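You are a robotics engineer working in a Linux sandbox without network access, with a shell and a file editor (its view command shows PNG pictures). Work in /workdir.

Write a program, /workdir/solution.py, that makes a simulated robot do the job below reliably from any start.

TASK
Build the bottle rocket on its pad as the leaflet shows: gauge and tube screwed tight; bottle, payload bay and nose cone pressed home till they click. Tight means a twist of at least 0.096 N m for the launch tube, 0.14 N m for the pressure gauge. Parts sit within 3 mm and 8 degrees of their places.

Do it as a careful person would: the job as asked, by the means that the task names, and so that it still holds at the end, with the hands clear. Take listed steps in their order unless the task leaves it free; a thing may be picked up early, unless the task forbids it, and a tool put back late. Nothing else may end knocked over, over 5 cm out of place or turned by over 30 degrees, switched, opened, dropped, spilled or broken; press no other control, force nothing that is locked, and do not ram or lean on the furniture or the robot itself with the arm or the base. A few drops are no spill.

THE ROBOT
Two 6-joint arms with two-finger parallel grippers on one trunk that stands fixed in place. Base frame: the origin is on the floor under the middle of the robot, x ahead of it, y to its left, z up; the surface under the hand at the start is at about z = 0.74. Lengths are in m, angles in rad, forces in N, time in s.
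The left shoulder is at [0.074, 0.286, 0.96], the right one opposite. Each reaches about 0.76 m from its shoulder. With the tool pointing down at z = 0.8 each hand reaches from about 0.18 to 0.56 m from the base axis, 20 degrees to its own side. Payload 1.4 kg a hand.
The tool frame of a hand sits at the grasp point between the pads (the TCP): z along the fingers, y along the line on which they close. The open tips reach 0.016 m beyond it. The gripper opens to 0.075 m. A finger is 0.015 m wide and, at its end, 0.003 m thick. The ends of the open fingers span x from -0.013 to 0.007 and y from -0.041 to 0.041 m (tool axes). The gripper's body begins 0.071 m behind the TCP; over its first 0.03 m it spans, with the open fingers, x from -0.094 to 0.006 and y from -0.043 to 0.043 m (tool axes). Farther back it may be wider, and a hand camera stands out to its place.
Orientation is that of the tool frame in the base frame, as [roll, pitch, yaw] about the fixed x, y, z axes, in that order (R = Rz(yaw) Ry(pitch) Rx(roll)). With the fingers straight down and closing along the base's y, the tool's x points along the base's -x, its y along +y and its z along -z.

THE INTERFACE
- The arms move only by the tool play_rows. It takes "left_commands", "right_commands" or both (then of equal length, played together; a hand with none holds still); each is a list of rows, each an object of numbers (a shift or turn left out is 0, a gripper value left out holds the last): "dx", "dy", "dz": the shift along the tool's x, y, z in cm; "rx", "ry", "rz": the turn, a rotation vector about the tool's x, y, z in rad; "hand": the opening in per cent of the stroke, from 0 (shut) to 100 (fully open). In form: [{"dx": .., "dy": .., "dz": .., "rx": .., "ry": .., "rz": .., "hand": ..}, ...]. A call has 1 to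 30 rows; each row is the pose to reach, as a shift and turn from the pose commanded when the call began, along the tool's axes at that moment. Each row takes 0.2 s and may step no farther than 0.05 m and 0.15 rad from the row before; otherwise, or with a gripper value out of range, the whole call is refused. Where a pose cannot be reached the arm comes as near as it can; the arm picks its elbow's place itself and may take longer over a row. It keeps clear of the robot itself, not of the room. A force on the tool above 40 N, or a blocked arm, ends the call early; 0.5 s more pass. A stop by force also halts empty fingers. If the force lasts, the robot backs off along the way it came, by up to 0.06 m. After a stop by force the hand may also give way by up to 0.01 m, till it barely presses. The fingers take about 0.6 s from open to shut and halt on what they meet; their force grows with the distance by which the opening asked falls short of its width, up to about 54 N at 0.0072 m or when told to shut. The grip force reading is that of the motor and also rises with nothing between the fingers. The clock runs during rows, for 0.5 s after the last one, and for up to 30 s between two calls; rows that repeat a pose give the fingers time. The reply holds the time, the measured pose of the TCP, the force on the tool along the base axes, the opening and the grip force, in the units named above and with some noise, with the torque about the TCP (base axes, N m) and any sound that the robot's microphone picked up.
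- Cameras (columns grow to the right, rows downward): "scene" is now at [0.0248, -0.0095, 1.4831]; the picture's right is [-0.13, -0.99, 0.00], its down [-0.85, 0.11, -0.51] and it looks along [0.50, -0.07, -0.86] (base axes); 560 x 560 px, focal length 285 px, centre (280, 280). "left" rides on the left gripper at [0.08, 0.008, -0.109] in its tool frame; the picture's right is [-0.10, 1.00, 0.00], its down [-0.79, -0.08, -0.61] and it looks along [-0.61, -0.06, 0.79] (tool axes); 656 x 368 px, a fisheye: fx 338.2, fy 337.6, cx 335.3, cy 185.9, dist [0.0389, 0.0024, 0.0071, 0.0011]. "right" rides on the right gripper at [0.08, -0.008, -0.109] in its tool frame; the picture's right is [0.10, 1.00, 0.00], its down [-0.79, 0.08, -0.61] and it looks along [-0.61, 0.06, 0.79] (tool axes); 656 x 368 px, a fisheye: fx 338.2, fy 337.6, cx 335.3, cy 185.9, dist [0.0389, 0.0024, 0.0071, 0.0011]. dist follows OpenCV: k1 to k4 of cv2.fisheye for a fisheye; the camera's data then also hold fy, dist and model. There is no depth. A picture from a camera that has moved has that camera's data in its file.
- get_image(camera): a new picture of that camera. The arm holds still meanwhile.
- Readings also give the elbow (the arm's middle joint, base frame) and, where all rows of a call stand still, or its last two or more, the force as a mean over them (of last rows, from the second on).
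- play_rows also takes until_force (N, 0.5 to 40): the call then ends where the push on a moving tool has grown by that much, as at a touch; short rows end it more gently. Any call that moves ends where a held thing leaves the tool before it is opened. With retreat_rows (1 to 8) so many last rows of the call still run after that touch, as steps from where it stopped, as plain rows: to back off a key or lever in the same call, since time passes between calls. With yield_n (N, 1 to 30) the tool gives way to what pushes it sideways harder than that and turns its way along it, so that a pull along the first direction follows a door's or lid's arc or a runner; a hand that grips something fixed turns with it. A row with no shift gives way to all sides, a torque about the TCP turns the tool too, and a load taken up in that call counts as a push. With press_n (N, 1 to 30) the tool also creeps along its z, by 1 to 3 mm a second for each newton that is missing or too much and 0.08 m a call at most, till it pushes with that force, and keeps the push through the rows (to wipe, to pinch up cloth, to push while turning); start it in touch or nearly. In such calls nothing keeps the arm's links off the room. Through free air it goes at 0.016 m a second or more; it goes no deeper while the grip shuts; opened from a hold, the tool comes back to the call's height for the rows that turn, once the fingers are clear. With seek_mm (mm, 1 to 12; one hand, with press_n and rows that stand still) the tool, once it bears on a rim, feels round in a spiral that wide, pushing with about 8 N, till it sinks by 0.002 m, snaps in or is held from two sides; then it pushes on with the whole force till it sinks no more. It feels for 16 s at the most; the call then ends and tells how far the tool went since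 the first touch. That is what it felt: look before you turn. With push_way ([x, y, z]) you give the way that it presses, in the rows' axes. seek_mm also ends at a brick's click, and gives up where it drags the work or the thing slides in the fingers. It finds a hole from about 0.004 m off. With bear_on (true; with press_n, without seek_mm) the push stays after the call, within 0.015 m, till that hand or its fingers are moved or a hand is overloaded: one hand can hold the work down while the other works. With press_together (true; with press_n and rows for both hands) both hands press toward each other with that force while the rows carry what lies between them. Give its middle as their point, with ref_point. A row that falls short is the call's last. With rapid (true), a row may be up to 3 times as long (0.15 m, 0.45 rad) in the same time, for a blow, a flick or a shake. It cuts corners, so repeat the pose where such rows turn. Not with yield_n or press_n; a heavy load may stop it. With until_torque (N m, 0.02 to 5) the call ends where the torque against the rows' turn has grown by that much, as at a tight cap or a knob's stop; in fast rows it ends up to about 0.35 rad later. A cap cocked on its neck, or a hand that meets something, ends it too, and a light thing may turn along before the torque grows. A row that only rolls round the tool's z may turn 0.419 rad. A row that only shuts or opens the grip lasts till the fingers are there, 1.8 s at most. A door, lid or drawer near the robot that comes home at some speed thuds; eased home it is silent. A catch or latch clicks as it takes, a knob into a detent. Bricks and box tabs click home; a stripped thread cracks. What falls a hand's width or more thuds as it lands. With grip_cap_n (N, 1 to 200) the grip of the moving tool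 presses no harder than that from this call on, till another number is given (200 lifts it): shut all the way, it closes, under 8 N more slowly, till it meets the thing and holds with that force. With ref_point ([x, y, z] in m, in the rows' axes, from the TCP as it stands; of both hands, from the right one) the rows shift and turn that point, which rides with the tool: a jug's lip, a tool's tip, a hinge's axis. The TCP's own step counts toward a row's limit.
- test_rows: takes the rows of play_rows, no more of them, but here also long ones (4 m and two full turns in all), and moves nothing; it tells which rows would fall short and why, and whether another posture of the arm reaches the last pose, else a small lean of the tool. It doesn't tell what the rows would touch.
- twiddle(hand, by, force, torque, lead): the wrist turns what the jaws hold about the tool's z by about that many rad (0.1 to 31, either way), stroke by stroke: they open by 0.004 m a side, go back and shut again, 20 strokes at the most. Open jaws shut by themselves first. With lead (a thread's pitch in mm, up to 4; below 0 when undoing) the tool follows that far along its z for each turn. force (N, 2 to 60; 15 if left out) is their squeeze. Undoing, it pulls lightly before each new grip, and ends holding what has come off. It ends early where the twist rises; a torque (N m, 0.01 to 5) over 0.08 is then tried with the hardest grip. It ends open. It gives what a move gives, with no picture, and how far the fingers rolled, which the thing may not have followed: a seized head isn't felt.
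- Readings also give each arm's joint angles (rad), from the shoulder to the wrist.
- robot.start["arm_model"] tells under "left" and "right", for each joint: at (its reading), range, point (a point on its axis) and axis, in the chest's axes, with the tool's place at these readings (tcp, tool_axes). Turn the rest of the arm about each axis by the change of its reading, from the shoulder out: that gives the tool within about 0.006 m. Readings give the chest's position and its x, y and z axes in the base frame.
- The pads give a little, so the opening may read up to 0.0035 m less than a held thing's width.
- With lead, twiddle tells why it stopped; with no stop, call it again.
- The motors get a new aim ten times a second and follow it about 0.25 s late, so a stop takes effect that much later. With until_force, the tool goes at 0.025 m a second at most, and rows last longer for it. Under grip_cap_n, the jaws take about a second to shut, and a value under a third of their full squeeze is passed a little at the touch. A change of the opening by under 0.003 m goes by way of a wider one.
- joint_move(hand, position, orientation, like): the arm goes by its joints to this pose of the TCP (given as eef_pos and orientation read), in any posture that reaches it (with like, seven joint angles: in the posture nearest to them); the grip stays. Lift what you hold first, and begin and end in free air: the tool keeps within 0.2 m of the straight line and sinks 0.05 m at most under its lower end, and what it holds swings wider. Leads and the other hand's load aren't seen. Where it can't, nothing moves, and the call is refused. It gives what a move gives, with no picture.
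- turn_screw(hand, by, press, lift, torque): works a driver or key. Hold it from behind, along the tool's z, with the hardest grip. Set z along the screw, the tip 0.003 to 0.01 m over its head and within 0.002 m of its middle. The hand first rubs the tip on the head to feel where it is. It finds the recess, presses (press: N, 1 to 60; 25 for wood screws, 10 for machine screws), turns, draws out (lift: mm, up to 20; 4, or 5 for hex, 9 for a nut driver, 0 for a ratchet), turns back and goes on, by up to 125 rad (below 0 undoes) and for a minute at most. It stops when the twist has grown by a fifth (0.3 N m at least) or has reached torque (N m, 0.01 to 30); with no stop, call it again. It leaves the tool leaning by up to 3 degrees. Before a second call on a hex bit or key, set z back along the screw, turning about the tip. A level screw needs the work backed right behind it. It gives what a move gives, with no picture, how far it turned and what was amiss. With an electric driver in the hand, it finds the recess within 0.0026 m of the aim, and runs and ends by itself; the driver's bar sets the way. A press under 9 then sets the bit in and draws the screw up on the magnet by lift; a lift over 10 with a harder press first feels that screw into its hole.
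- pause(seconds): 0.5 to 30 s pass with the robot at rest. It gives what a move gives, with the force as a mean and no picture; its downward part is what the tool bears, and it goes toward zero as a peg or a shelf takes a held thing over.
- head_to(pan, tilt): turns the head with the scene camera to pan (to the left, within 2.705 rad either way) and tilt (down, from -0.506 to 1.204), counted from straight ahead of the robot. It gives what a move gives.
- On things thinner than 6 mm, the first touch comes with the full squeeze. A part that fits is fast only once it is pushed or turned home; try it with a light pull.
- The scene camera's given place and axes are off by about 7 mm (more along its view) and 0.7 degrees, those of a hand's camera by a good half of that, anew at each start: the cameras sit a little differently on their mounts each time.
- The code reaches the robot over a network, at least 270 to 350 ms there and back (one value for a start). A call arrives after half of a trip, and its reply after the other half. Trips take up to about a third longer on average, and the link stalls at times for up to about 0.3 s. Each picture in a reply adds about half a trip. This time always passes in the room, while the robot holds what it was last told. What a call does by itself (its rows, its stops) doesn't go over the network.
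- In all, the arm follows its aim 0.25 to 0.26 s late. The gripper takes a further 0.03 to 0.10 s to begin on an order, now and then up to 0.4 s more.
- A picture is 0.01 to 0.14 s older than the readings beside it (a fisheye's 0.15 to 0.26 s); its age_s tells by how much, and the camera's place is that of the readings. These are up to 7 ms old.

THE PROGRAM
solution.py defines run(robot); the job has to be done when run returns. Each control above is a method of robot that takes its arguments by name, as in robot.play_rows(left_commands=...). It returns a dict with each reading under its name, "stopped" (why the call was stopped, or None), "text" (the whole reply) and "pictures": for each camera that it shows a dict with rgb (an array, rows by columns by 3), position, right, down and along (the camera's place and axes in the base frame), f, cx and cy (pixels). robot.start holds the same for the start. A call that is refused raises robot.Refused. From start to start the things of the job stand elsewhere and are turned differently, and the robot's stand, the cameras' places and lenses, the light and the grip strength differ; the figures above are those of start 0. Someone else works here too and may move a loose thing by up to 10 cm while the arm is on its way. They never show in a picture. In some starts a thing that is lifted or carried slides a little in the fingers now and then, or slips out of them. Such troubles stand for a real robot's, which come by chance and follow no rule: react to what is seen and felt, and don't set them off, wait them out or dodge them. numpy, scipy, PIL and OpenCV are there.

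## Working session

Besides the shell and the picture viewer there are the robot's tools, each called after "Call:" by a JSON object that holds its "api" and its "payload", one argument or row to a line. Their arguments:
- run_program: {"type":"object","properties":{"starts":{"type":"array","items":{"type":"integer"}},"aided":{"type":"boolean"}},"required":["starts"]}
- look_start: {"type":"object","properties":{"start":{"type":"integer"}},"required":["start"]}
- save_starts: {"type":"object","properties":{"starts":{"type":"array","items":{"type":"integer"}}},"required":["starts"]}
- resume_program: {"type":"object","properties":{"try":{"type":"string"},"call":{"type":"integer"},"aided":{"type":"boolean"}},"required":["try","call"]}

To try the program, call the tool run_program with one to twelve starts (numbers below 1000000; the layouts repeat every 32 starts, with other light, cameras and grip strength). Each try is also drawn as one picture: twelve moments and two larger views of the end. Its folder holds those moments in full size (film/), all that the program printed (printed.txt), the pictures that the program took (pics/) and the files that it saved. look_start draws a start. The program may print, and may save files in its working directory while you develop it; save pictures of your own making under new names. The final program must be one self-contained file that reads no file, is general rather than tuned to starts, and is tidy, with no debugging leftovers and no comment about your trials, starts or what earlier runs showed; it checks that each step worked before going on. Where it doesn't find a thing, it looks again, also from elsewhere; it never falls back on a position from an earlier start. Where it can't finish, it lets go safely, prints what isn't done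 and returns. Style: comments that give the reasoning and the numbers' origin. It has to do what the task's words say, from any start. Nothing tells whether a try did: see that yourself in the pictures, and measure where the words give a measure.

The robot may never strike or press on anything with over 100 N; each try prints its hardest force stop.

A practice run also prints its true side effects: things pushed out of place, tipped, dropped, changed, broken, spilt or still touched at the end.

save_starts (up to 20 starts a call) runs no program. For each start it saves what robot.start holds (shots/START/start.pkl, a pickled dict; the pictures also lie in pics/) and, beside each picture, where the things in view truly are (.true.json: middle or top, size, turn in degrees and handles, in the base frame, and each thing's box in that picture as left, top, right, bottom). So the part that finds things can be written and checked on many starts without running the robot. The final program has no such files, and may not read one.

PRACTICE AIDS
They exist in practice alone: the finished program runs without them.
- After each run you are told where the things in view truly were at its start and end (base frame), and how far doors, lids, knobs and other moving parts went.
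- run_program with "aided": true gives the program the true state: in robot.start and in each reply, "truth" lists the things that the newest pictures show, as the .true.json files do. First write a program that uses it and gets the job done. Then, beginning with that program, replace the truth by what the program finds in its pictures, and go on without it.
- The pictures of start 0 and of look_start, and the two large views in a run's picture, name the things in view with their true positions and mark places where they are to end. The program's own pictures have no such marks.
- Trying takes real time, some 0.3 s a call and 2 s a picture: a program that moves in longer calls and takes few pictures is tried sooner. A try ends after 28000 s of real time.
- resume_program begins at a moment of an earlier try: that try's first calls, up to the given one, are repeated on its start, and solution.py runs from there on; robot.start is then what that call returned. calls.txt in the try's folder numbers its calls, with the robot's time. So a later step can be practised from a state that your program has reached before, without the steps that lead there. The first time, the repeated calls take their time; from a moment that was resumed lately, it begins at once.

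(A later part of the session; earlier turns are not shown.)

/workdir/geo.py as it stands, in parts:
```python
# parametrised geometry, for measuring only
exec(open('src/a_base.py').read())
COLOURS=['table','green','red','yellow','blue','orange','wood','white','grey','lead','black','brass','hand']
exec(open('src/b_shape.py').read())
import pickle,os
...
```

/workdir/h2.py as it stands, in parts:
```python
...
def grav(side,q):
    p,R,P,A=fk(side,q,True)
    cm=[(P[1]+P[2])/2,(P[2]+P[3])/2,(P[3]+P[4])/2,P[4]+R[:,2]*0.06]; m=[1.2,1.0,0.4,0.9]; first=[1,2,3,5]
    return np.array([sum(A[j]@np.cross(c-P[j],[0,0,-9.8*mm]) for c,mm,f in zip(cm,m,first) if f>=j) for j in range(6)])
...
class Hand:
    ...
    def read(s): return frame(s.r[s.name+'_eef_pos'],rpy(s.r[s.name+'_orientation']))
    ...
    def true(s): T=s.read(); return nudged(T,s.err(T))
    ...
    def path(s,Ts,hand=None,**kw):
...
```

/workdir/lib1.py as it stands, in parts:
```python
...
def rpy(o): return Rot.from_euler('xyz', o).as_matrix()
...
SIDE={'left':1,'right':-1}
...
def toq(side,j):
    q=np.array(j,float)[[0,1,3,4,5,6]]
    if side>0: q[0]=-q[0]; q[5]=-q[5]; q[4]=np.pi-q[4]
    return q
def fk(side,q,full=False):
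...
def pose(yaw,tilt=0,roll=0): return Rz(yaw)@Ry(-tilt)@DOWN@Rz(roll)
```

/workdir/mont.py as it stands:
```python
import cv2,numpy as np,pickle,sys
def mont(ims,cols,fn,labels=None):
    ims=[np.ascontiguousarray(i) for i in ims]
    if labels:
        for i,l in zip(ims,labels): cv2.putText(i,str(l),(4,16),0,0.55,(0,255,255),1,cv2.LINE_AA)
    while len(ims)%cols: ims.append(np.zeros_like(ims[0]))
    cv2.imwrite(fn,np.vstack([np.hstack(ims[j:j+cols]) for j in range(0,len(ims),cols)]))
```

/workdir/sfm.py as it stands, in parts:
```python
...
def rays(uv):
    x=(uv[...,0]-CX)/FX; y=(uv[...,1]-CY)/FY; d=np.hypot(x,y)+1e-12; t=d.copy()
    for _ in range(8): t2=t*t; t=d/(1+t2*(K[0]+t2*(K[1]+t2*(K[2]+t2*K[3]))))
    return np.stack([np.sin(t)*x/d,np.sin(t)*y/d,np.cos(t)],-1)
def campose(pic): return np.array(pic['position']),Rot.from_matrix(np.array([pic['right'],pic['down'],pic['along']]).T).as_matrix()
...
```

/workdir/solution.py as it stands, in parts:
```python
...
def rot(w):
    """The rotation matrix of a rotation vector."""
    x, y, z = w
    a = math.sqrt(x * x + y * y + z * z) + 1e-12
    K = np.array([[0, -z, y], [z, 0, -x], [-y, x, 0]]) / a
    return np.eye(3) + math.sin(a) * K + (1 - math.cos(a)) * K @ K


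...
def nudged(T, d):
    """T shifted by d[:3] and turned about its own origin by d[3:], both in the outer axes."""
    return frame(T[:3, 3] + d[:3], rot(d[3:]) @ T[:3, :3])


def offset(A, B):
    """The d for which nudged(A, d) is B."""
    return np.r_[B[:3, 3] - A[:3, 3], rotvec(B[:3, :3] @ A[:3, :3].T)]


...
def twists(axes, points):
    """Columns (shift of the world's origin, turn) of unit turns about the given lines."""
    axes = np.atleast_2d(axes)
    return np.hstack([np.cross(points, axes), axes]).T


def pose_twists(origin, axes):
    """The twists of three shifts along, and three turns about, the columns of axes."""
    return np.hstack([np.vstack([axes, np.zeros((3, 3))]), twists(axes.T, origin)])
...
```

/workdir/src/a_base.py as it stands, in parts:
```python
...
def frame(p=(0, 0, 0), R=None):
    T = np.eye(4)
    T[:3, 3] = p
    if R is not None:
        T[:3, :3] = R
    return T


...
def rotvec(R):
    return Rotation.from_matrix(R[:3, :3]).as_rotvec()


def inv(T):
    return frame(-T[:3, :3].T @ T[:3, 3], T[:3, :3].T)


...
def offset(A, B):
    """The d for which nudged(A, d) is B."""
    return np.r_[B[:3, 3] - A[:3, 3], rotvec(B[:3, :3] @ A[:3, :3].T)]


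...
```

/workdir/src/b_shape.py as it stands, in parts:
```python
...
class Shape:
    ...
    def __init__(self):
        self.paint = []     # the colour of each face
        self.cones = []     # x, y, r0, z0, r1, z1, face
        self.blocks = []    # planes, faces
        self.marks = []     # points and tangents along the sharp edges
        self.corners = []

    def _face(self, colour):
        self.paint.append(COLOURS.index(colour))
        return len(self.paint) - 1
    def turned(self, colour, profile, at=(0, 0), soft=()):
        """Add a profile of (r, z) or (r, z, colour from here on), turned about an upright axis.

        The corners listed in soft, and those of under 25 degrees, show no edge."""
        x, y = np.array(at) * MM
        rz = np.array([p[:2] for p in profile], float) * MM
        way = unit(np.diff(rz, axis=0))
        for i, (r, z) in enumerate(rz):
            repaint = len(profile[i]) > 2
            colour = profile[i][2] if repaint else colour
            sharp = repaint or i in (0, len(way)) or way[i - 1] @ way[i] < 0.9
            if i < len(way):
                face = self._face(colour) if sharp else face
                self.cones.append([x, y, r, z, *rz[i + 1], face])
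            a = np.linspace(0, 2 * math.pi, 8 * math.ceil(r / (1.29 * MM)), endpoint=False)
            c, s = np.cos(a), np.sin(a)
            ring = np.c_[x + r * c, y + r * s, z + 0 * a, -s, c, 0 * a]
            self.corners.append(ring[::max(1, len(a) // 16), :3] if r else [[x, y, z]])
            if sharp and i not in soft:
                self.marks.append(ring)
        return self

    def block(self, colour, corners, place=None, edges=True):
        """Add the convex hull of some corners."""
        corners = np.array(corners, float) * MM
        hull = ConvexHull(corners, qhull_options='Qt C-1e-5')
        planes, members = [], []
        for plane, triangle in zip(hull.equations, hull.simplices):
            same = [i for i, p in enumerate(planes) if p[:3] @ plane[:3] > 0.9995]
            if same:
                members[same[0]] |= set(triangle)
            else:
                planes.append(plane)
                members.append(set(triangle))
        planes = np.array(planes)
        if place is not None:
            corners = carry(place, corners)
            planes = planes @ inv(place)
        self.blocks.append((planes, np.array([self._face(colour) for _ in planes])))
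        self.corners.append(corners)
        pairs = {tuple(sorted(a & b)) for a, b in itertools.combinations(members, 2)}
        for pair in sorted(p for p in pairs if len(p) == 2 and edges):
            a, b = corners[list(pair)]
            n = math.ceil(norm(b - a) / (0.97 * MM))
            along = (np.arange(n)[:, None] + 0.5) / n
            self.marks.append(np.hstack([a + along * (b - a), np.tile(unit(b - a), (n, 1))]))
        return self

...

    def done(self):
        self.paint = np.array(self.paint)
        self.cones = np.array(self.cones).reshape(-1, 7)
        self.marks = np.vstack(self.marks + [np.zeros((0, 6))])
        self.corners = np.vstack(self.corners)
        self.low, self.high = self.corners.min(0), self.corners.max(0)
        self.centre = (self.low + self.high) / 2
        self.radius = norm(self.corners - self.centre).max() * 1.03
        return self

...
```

View /workdir/v/a.png

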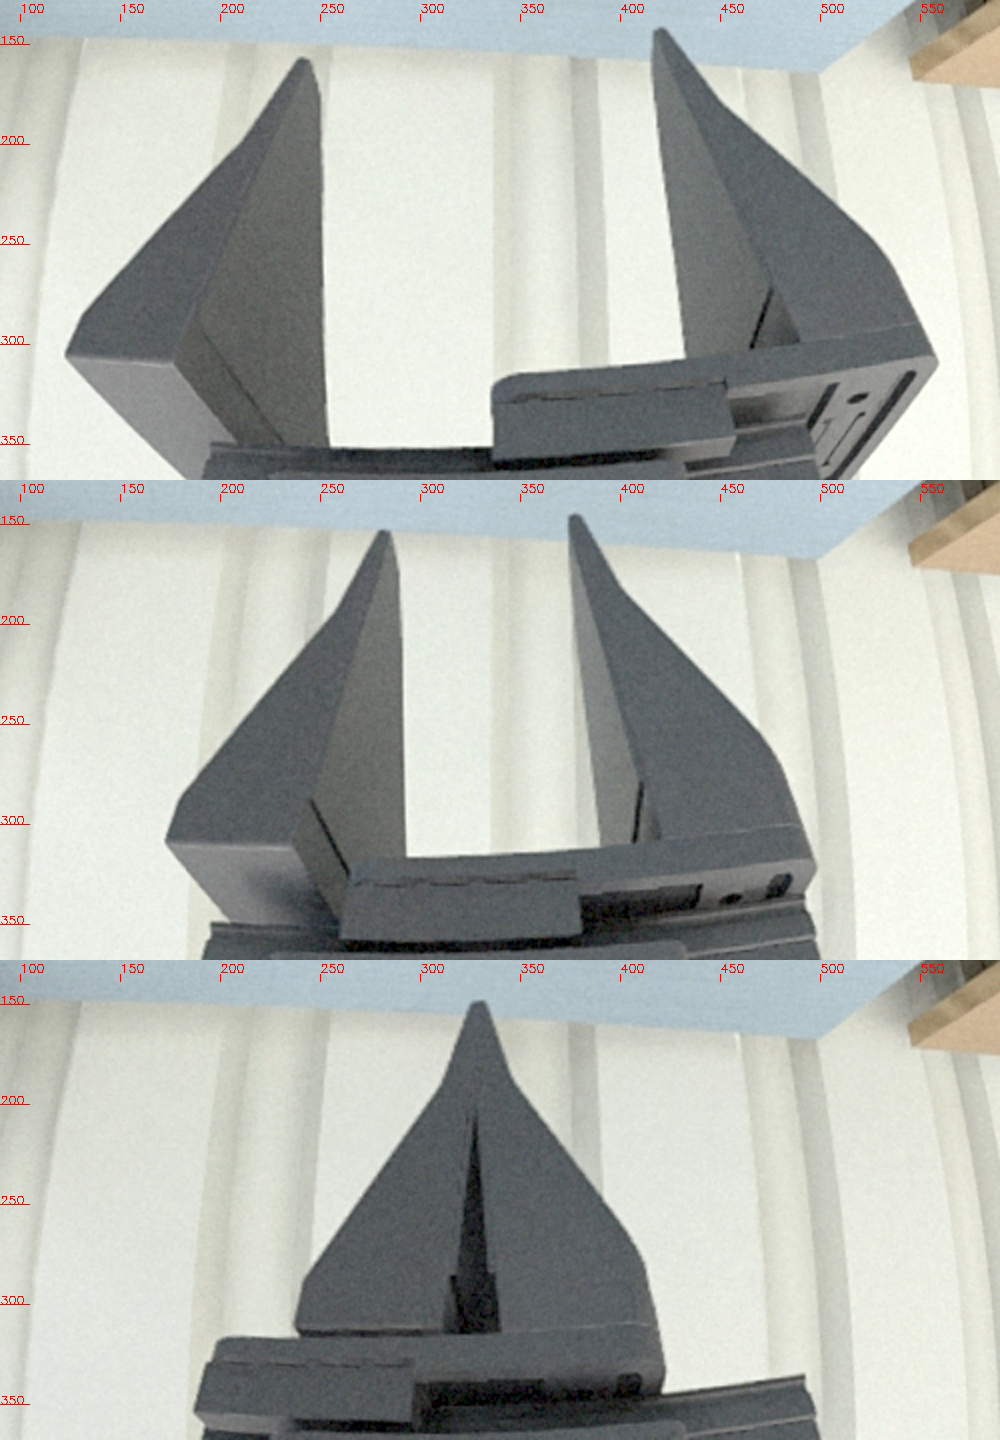

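View /workdir/v/b.png

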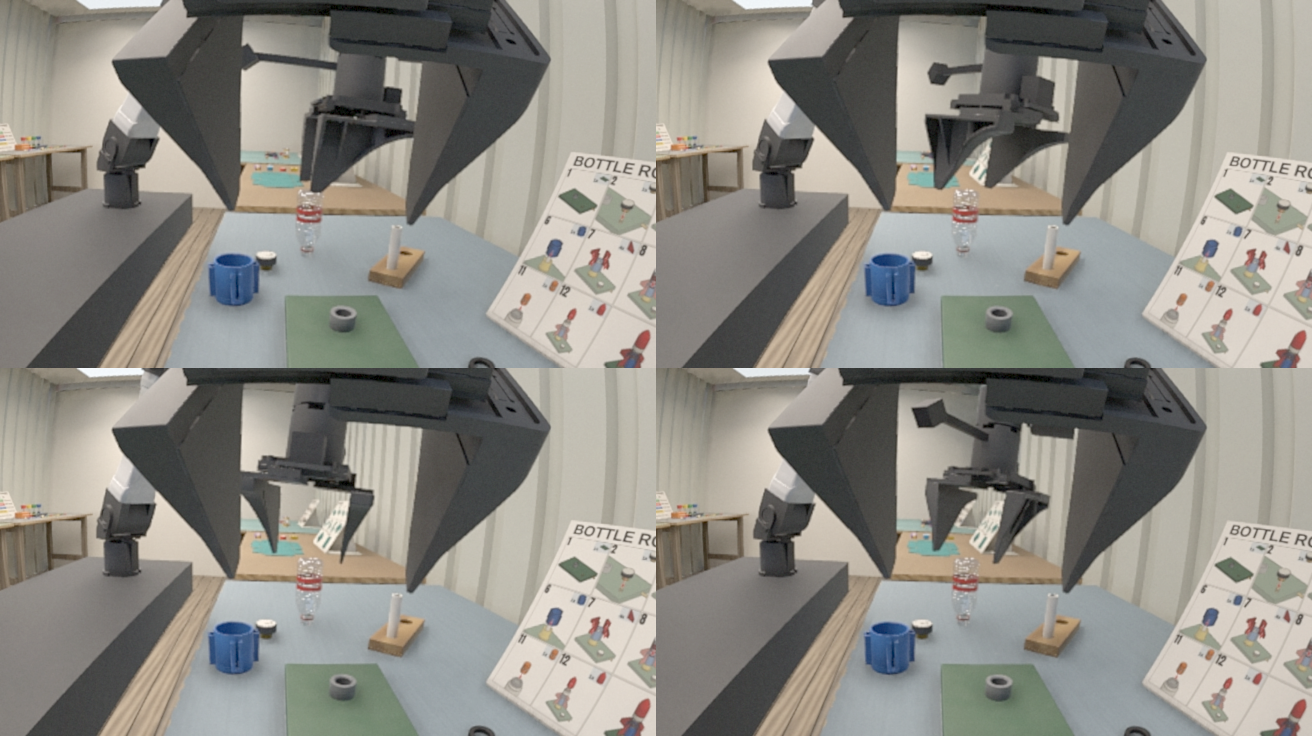

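```bash
cd /workdir; export OMP_NUM_THREADS=1 OPENBLAS_NUM_THREADS=1; mkdir -p old; cp -r src old/src0; sed -i "s#src/a_base.py#old/src0/a_base.py#; s#src/b_shape.py#old/src0/b_shape.py#" geo.py
python3 - <<'E'
from gfit import *
sets=pickle.load(open('sets.pkl','rb')) if 0 else None
import __main__
sets=pickle.load(open('sets.pkl','rb'))
for s in sets: print((s.x*1e3).round(1).reshape(2,-1)); print((s.d.std(0)*1e3).round(2))
import sfm
for i in (0,1,2):
  s=pickle.load(open(f'shots/{i}/start.pkl','rb'))
  for c in('left','right'):
    p,R=sfm.campose(s['pictures'][c]); M=inv(frame(s[c+'_eef_pos'],rpy(s[c+'_orientation'])))@frame(p,R); print(c,M[:3,3]*1e3,(M[:3,:3].T).round(4).tolist())
s=pickle.load(open(f'shots/0/start.pkl','rb')); c='left'
p,R=sfm.campose(s['pictures'][c]); M=inv(frame(s[c+'_eef_pos'],rpy(s[c+'_orientation'])))@frame(p,R)
V={'tip':[(241,157),(282,153),(327,149)],'knee':[(212,199),(259,193),(311,188)],'sh':[(132,284),(180,288),(241,288)],'base':[(122,305),(172,308),(237,312)],'inner':[(177,310),(237,311),(310,313)]}
for k,v in V.items():
    A=np.zeros((3,3));b=np.zeros(3)
    for g,u in zip((.075,.0379,0),v):
        d=M[:3,:3]@sfm.rays(np.array(u,float)); N=np.eye(3)-np.outer(d,d); A+=N; b+=N@(M[:3,3]+[0,g/2,0])
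    print(k,np.linalg.solve(A,b)*1e3)
for u in [(250,177),(251,220),(251,260),(253,300),(254,350)]:
    d=M[:3,:3]@sfm.rays(np.array(u,float)); print(u,(M[:3,3]+d*(-.0385-M[1,3])/d[1])*1e3)
E
grep -h -i leaflet runs/*/printed.txt | head -3; grep -l -i leaflet shots/*/pics/*.json | head -3; ls runs/021_start4 runs/021_start4/pics | head -30
```

```text
[[  1.7   2.5   2.3   1.3  -9.  -21.3  14.2  14.4 -12.   57.9  40.9   6.9   4.7  -2.9  -4.4 -22.7   0.5  -0.4  11.7   8.7]
 [  1.4   0.3  -0.5   2.7  -1.9   4.2   3.6  11.8   2.1   9.9  14.6   0.   -1.1  -3.4  -1.5 -18.9   0.3  -1.4   9.8  13. ]]
[0.71 0.51 0.5  0.88 0.86 1.24]
[[ -0.2   2.3   1.5   0.2  -2.3  17.3  -9.3   4.5   0.3  -2.4 -44.7  -1.7  -1.2  -1.2  -2.8 -14.9   0.6  -0.5   8.5   2.1]
 [  2.1   1.6  -8.7  -0.7  -3.2 -10.   -9.   12.8   9.1  25.2 -34.4   5.5  -4.3  -3.8  -2.2 -23.4   0.2  -0.8   9.3  10. ]]
[0.52 0.5  0.3  0.82 0.83 1.03]
left [  79.97    7.64 -108.31] [[-0.0974, 0.9952, 0.0011], [-0.7869, -0.0763, -0.6123], [-0.6093, -0.0605, 0.7906]]
right [  79.81   -8.23 -110.08] [[0.098, 0.9952, 0.0008], [-0.7874, 0.078, -0.6115], [-0.6086, 0.0593, 0.7913]]
left [  80.11    8.03 -108.09] [[-0.0977, 0.9952, 0.0015], [-0.7871, -0.0764, -0.6121], [-0.6091, -0.061, 0.7907]]
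right [  79.93   -7.08 -110.14] [[0.0978, 0.9952, 0.002], [-0.7869, 0.0786, -0.6121], [-0.6093, 0.0583, 0.7908]]
left [  80.54    7.95 -108.24] [[-0.0974, 0.9952, 0.0013], [-0.7868, -0.0762, -0.6125], [-0.6095, -0.0607, 0.7905]]
right [  80.66   -8.   -110.2 ] [[0.0979, 0.9952, 0.0018], [-0.7875, 0.0785, -0.6113], [-0.6086, 0.0584, 0.7914]]
tip [ 6.95 -3.18 11.99]
knee [  7.87  -7.99 -15.79]
sh [  6.04 -26.07 -55.18]
base [  7.41 -25.14 -63.67]
inner [  6.42  -6.1  -63.5 ]
(250, 177) [ -2.69 -38.5   10.11]
(251, 220) [-15.46 -38.5   -4.08]
(251, 260) [-25.32 -38.5  -18.4 ]
(253, 300) [-36.35 -38.5  -31.34]
(254, 350) [-47.39 -38.5  -49.35]
runs/021_start4:
calls.txt
film
film.png
log.pkl
pics
printed.txt
solution.py

runs/021_start4/pics:
424_scene.json
424_scene.png
425_scene.json
425_scene.png
445_left.json
445_left.png
451_left.json
451_left.png
453_left.json
453_left.png
457_left.json
457_left.png
461_scene.json
461_scene.png
479_right.json
479_right.png
486_right.json
486_right.png
493_right.json
493_right.png
```

```bash
cd /workdir; python3 - <<'E'
import pickle,cv2,numpy as np,json,glob
from mont import mont
ims=[]
for i in range(0,32,3):
    s=pickle.load(open(f'shots/{i}/start.pkl','rb')); im=s['pictures']['scene']['rgb'][:,:,::-1]
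    ims.append(im[90:390,60:500])
mont(ims,3,'v/a.png',list(range(0,32,3)))
n=set()
for f in glob.glob('shots/*/pics/*.true.json'):
    for t in json.load(open(f))['things']:
        if t['name'] not in n: n.add(t['name']); print(t) if 'hold' in t['name'] or 'leaf' in t['name'] else 0
print(n)
E
```

```text
{'name': 'fin holder', 'centre': [0.399, -0.218, 0.747], 'size': [0.084, 0.16, 0.015], 'yaw': -60.0, 'tilt': 0, 'foot_top_z': [0.74, 0.755], 'box': [328, 263, 376, 309]}
{'name': 'bottle holder', 'centre': [0.584, 0.355, 0.751], 'size': [0.17, 0.064, 0.022], 'yaw': -94.0, 'tilt': 0, 'foot_top_z': [0.74, 0.762], 'box': [187, 198, 235, 222]}
{'launch pad', 'pressure gauge', 'release collar', 'rocket fin', 'fin can', 'launch tube', 'bottle holder', 'payload bay', 'nose cone', 'fin holder', 'ballast weight', 'rolled parachute', 'neck seal', 'rocket bottle'}
```

View /workdir/v/a.png

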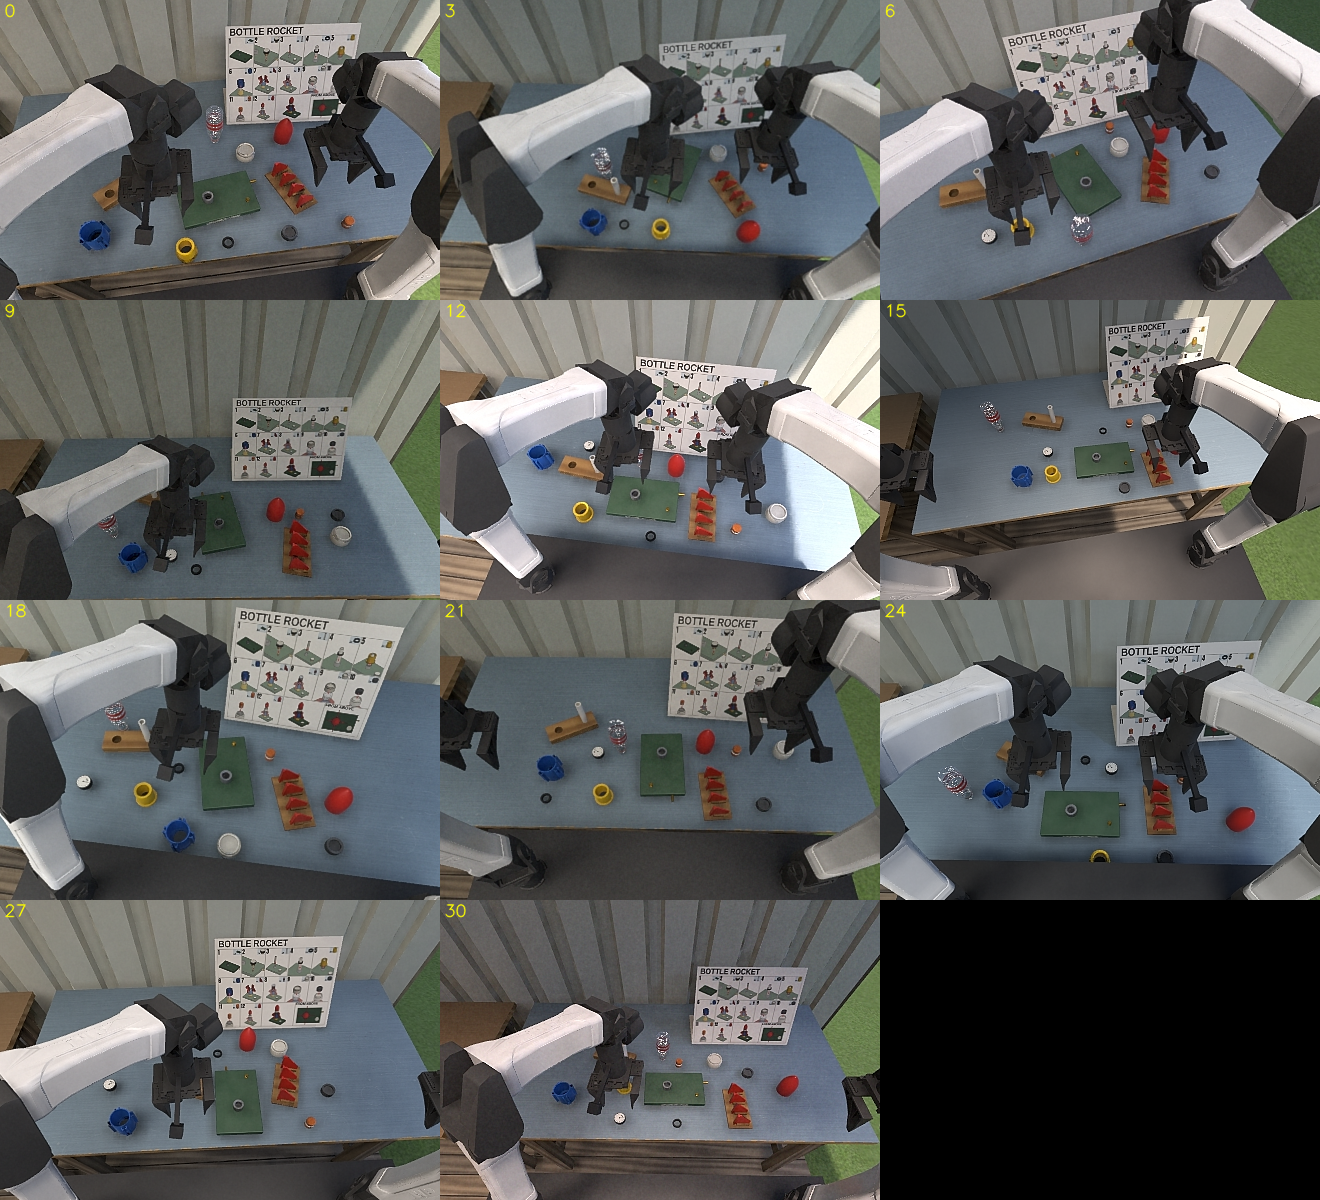

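```bash
cd /workdir; export OMP_NUM_THREADS=1 OPENBLAS_NUM_THREADS=1
python3 - <<'E'
from gfit import *
for run in('007_start0','007_start4','008_start4','021_start4'):
  L=pickle.load(open(f'runs/{run}/log.pkl','rb'))
  for c in('left','right'):
    D=[];E=[]
    for l in L:
        if l['cam']!=c: continue
        s=l['read']; p,R=sfm.campose(l['pic']); T=frame(s[c+'_eef_pos'],rpy(s[c+'_orientation'])); M=inv(T)@frame(p,R); D.append(np.r_[M[:3,3],rotvec(M)])
        E.append(offset(T,frame(*fk(SIDE[c],toq(SIDE[c],s[c+'_joint angles'])))))
    print(run,c,np.median(D,0)*1e3,np.std(D,0)*1e3,'| fk',np.mean(E,0)*1e3,np.std(E,0)*1e3)
for c in SIDE:
  D=[]
  for i in range(32):
    s=pickle.load(open(f'shots/{i}/start.pkl','rb')); p,R=sfm.campose(s['pictures'][c]); M=inv(frame(s[c+'_eef_pos'],rpy(s[c+'_orientation'])))@frame(p,R); D.append(np.r_[M[:3,3],rotvec(M)])
  print(c,np.mean(D,0)*1e3,np.std(D,0)*1e3)
print(L[-2]['pic']['position'],L[-2]['pic']['right'],L[-2]['read']['right_eef_pos'],L[-2]['read']['right_orientation'],L[-2]['read']['right_joint angles'])
E
sed -n 1,3p runs/021_start4/calls.txt | cut -c1-200
```

```text
007_start0 left [  80.1     7.95 -108.35 -496.11 -547.67 1601.21] [0.29 0.25 0.14 0.89 0.86 0.65] | fk [-0.03 -0.03  0.03  0.05  0.01 -0.31] [0.25 0.23 0.26 1.12 1.01 0.94]
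007_start0 right [  79.67   -8.25 -109.8  -532.99 -483.72 1415.3 ] [0.22 0.26 0.22 0.72 0.73 0.59] | fk [ 0.03 -0.01  0.01 -0.13 -0.18 -0.12] [0.23 0.25 0.22 0.7  1.18 1.04]
007_start4 left [  80.1     7.82 -108.47 -496.77 -545.97 1602.54] [0.27 0.24 0.16 0.92 0.74 0.56] | fk [ 0.03  0.02 -0.02  0.09 -0.21 -0.29] [0.21 0.3  0.28 1.2  1.27 1.21]
007_start4 right [  79.83   -8.3  -109.72 -534.92 -483.56 1415.98] [0.25 0.23 0.14 0.89 0.84 0.68] | fk [ 0.03 -0.    0.12  0.22 -0.33  0.14] [0.26 0.26 0.25 0.9  1.21 0.82]
008_start4 left [  80.34    7.68 -108.53 -497.36 -546.27 1602.54] [0.3  0.21 0.19 0.99 0.92 0.63] | fk [-0.05 -0.11 -0.22  0.16  0.27 -0.2 ] [0.25 0.26 0.3  0.59 0.94 0.96]
008_start4 right [  79.71   -8.18 -109.81 -534.74 -483.75 1416.11] [0.28 0.26 0.18 1.16 1.11 0.72] | fk [ 0.07  0.03  0.13  0.41 -0.17 -0.28] [0.27 0.2  0.13 0.7  0.83 0.96]
021_start4 left [  80.29    7.85 -108.49 -496.2  -546.99 1602.77] [0.03 0.19 0.05 0.91 0.28 0.51] | fk [ 0.06 -0.13  0.33 -0.66 -1.52 -0.76] [0.29 0.14 0.23 0.31 0.87 1.24]
021_start4 right [  79.84   -8.05 -109.65 -534.68 -483.4  1416.1 ] [0.23 0.4  0.28 0.57 1.06 0.52] | fk [-0.01 -0.01  0.09 -0.15 -0.09  0.22] [0.3  0.18 0.24 0.91 0.54 0.98]
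left [  80.12    7.91 -108.42 -496.26 -547.62 1601.87] [0.29 0.29 0.19 1.33 1.22 1.23]
right [  80.16   -7.77 -109.92 -533.43 -483.89 1415.65] [0.44 0.48 0.19 1.21 1.09 1.13]
[ 0.32 -0.02  1.08] [-0.8   0.6  -0.02] [0.3924, 0.0818, 1.0269] [3.105, 0.574, -2.316] [0.845, 0.614, 0.0, 0.887, 1.066, 1.545, 0.016]
1 3.0 s play_rows
2 5.5 s play_rows
3 5.9 s get_image
```

```bash
cd /workdir; cat > src/a_base.py <<'E'
import functools
import itertools
import math
from dataclasses import dataclass

import cv2
import numpy as np
from scipy.sparse.csgraph import dijkstra
from scipy.spatial import ConvexHull
from scipy.spatial.transform import Rotation

MM = 1e-3
DEG = math.pi / 180
TURN = 2 * math.pi
TABLE = 0.74
UP = np.array([0.0, 0.0, 1.0])


class Trouble(Exception):
    """A step did not go as planned; it may be tried again."""


# ---------------------------------------------------------------------------
# Rigid motions, as 4 x 4 matrices (most helpers take stacks of them too)
# ---------------------------------------------------------------------------

def frame(p=(0, 0, 0), R=np.eye(3)):
    p = np.asarray(p, float)
    T = np.zeros(np.broadcast_shapes(p.shape[:-1], R.shape[:-2]) + (4, 4))
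    T[..., :3, :3], T[..., :3, 3], T[..., 3, 3] = R, p, 1
    return T


def rot(w):
    """The rotation matrix of a rotation vector."""
    x, y, z = w
    a = math.sqrt(x * x + y * y + z * z) + 1e-12
    K = np.array([[0, -z, y], [z, 0, -x], [-y, x, 0]]) / a
    return np.eye(3) + math.sin(a) * K + (1 - math.cos(a)) * K @ K


def rot_about(k, a):
    i, j = (k + 1) % 3, (k + 2) % 3
    R = np.zeros(np.shape(a) + (3, 3))
    R[..., k, k] = 1
    R[..., i, i] = R[..., j, j] = np.cos(a)
    R[..., j, i] = np.sin(a)
    R[..., i, j] = -R[..., j, i]
    return R


rot_x, rot_y, rot_z = (functools.partial(rot_about, k) for k in range(3))


def rotvec(R):
    return Rotation.from_matrix(R[..., :3, :3]).as_rotvec()


def inv(T):
    R = T[..., :3, :3].swapaxes(-1, -2)
    return frame(-(R @ T[..., :3, 3:])[..., 0], R)


def carry(T, points):
    points = np.asarray(points, float)
    if points.ndim == 1:
        return T[..., :3, :3] @ points + T[..., :3, 3]
    return points @ T[..., :3, :3].swapaxes(-1, -2) + T[..., None, :3, 3]


def nudged(T, d):
    """T shifted by d[:3] and turned about its own origin by d[3:], both in the outer axes."""
    return frame(T[..., :3, 3] + d[:3], rot(d[3:]) @ T[..., :3, :3])


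def offset(A, B):
    """The d for which nudged(A, d) is B."""
    return np.r_[B[:3, 3] - A[:3, 3], rotvec(B[:3, :3] @ A[:3, :3].T)]


def shifted(T, d):
    return frame(T[..., :3, 3] + d, T[..., :3, :3])


def swung(T, centre, R):
    """T turned by R about a point."""
    return frame(centre - R @ centre, R) @ T


def norm(v):
    return np.sqrt((np.asarray(v) ** 2).sum(-1))


def unit(v):
    return v / (norm(v)[..., None] + 1e-12)


def wrap(a, period=TURN):
    return (a + period / 2) % period - period / 2


def heading(v):
    return np.arctan2(v[..., 1], v[..., 0])


def level(a):
    return np.stack([np.cos(a), np.sin(a), np.zeros_like(a)], -1)


def lean(T):
    return math.acos(np.clip(T[2, 2], -1, 1))


def onto(a, b):
    """The smallest rotation that takes the direction a to b."""
    axis = np.cross(a, b)
    return rot(unit(axis) * math.atan2(norm(axis), np.dot(a, b)))


def twists(axes, points):
    """Columns (shift of the world's origin, turn) of unit turns about the given lines."""
    return np.hstack([np.cross(points, axes), axes]).T


def pose_twists(origin, axes=np.eye(3)):
    """The twists of three shifts along, and three turns about, the columns of axes."""
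    return np.hstack([np.vstack([axes, np.zeros((3, 3))]), twists(axes.T, origin)])


def six(*values):
    """Three lengths in mm and three angles in degrees, in m and rad."""
    return np.array(values) * np.repeat([MM, DEG], 3)
E
python3 - <<'E'
s=open('/workdir/old/src0/b_shape.py').read()
s=s.replace('''        self.corners = []

''','''        self.corners = []
        self.bulk = []      # what to keep clear of: middle, half sizes, radius of rounding

''',1)
s=s.replace('''    def done(self):
''','''    def solid(self, xs, ys, zs, r=0):
        """Add an upright box, widened all round by r, to what the arms keep clear of."""
        spans = np.array([xs, ys, zs], float) * MM
        self.bulk.append([*spans.mean(1), *np.ptp(spans, axis=1) / 2, r * MM])
        return self

    def post(self, r, z0, z1):
        return self.solid((0, 0), (0, 0), (z0, z1), r)

    def done(self):
''',1)
s=s.replace("np.linspace(0, 2 * math.pi,","np.linspace(0, TURN,")
s=s.replace("math.ceil(r / (1.29 * MM))","math.ceil(r / (1.3 * MM))").replace("(0.97 * MM)","MM")
open('/workdir/src/b_shape.py','w').write(s)
E
cat > src/d_arm_model.py <<'E'


# ---------------------------------------------------------------------------
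# The arms' kinematics
# ---------------------------------------------------------------------------

# Link lengths and joint ranges are those of robot.start["arm_model"]. The angles here are the
# right arm's six moving joints; the left arm is the same arm on the other side.
DOWN = np.diag([-1.0, 1.0, -1.0])
UPPER_ARM, FOREARM, WRIST_LINK = 0.264, np.array([0.245, 0, 0.06]), 0.074
WRIST = np.array([-0.044, 0, -0.1663])      # where the last two axes meet, in the tool's frame
# The elbow is kept from straightening fully, and from folding the hand into the upper arm.
JOINT_LOW = np.array([-1.9, -1.535, 0.36, -1.535, 0.35, -2.059])
JOINT_HIGH = np.array([1.9, 2.059, 2.66, 1.535, 2.79, 2.059])


def shoulder(side):
    return np.array([0.06, 0.3 * side, 0.96])


def pointing(yaw, tilt):
    """The tool's axes with the fingers leaning from straight down by tilt, toward yaw."""
    return rot_z(yaw) @ rot_y(-tilt) @ DOWN


def forward(side, q):
    """A point on each joint's axis, these axes, and the tool's pose."""
    q = np.moveaxis(q, -1, 0)
    R0 = rot_z(q[0])
    R1, R2 = R0 @ rot_y(q[1]), R0 @ rot_y(q[1] + q[2] - TURN / 4)
    R3 = R0 @ rot_y(q[1] + q[2] + q[3] - TURN / 2)
    R4 = R3 @ rot_x(TURN / 4 - q[4])
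    R5 = R4 @ rot_z(-q[5]) @ DOWN
    links = [shoulder(side) + 0 * R0[..., 0], 0.02 * R0[..., 0], UPPER_ARM * R1[..., 2],
             R2 @ FOREARM, -WRIST_LINK * R3[..., 2], 0 * R0[..., 0]]
    points = np.cumsum(np.stack(links, -2), -2)
    axes = np.stack([R0[..., 2], R0[..., 1], R0[..., 1], R0[..., 1], -R3[..., 0], R5[..., 2]], -2)
    return points, axes, frame(points[..., 5, :] - R5 @ WRIST, R5)


def inverse(side, T):
    """The joint angles for a pose of the tool; out of reach, the elbow comes out straight."""
    wrist = carry(T, WRIST) - shoulder(side)
    q0 = heading(wrist)
    M = rot_z(-q0) @ T[..., :3, :3] @ DOWN
    pitch = np.arctan2(M[..., 0, 2], M[..., 2, 2])
    aside = -np.arcsin(np.clip(M[..., 1, 2], -1, 1))
    N = rot_x(-aside) @ rot_y(-pitch) @ M
    out = norm(wrist[..., :2]) - 0.02 + WRIST_LINK * np.sin(pitch)
    high = wrist[..., 2] + WRIST_LINK * np.cos(pitch)
    a, b = UPPER_ARM, norm(FOREARM)
    bend = np.arccos(np.clip((out ** 2 + high ** 2 - a * a - b * b) / (2 * a * b), -1, 1))
    q1 = np.arctan2(out, high) - np.arctan2(b * np.sin(bend), a + b * np.cos(bend))
    q2 = bend + math.atan2(FOREARM[2], FOREARM[0])
    return np.stack([q0, q1, q2, pitch - q1 - q2 + TURN / 2, TURN / 4 - aside,
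                     -heading(N[..., 0])], -1)


def slack(q):
    """How far the nearest joint is from the end of its range."""
    return np.minimum(q - JOINT_LOW, JOINT_HIGH - q).min(-1)


def weight_torques(q):
    """Roughly the torques, in N m, that the arm's own weight puts on joints 1 to 4."""
    _, q1, q2, q3, q4, _ = np.moveaxis(q, -1, 0)
    pitch = q1 + q2 + q3 - TURN / 2
    third = -np.sin(pitch) * (0.8 + 0.53 * np.sin(q4))
    second = third + 17.6 * (FOREARM[0] * np.sin(q1 + q2) - FOREARM[2] * np.cos(q1 + q2))
    return np.stack([second + 7.5 * np.sin(q1), second, third,
                     0.53 * np.cos(pitch) * np.cos(q4)], -1)
E
cat > /tmp/t1.py <<'E'
exec(open('/workdir/src/a_base.py').read()); exec(open('/workdir/src/d_arm_model.py').read())
import sys; sys.path.insert(0,'/workdir'); import lib1,gfit
rng=np.random.default_rng(0)
q=rng.uniform([-1,0,.6,-1,.8,-2],[1,1,2,1,2.4,2],(5,6))
P,A,T=forward(1,q); print(abs(inverse(1,T)-q).max(1))
for i in range(3):
    p,R,P2,A2=lib1.fk(1,q[i],True); print(abs(T[i]-frame(p,R)).max(),abs(P[i]-P2).max(),abs(A[i]-A2).max(),gfit.grav(1,q[i])[1:5],weight_torques(q[i]))
E
cd /workdir; python3 /tmp/t1.py
python3 - <<'E'
import pickle,cv2,numpy as np
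from mont import mont
ims=[]
for r,i,(x,y) in [('008_start4',21,(330,120)),('008_start4',22,(330,120)),('019_start4',2,(330,150)),('008_start4',11,(330,120)),('016_start4',4,(330,130)),('008_start4',0,(330,120))]:
    l=pickle.load(open(f'runs/{r}/log.pkl','rb'))[i]; im=l['pic']['rgb'][:,:,::-1]
    ims.append(cv2.resize((255*(im[0:260,180:480][::-1,::-1]/255.)**0.8).astype(np.uint8),None,fx=1.5,fy=1.5,interpolation=cv2.INTER_CUBIC))
mont(ims,3,'v/a.png')
E
```

```text
[6.28 0.   0.   0.   0.  ]
1.1102230246251565e-16 0.0 1.1102230246251565e-16 [ 4.77  2.77 -0.05  0.27] [ 4.76  2.77 -0.05  0.27]
2.220446049250313e-16 0.0 2.220446049250313e-16 [ 9.5   4.5   0.23 -0.27] [ 9.49  4.49  0.23 -0.27]
1.1102230246251565e-16 1.1102230246251565e-16 1.1102230246251565e-16 [5.69 5.44 1.04 0.16] [5.68 5.43 1.04 0.16]
```

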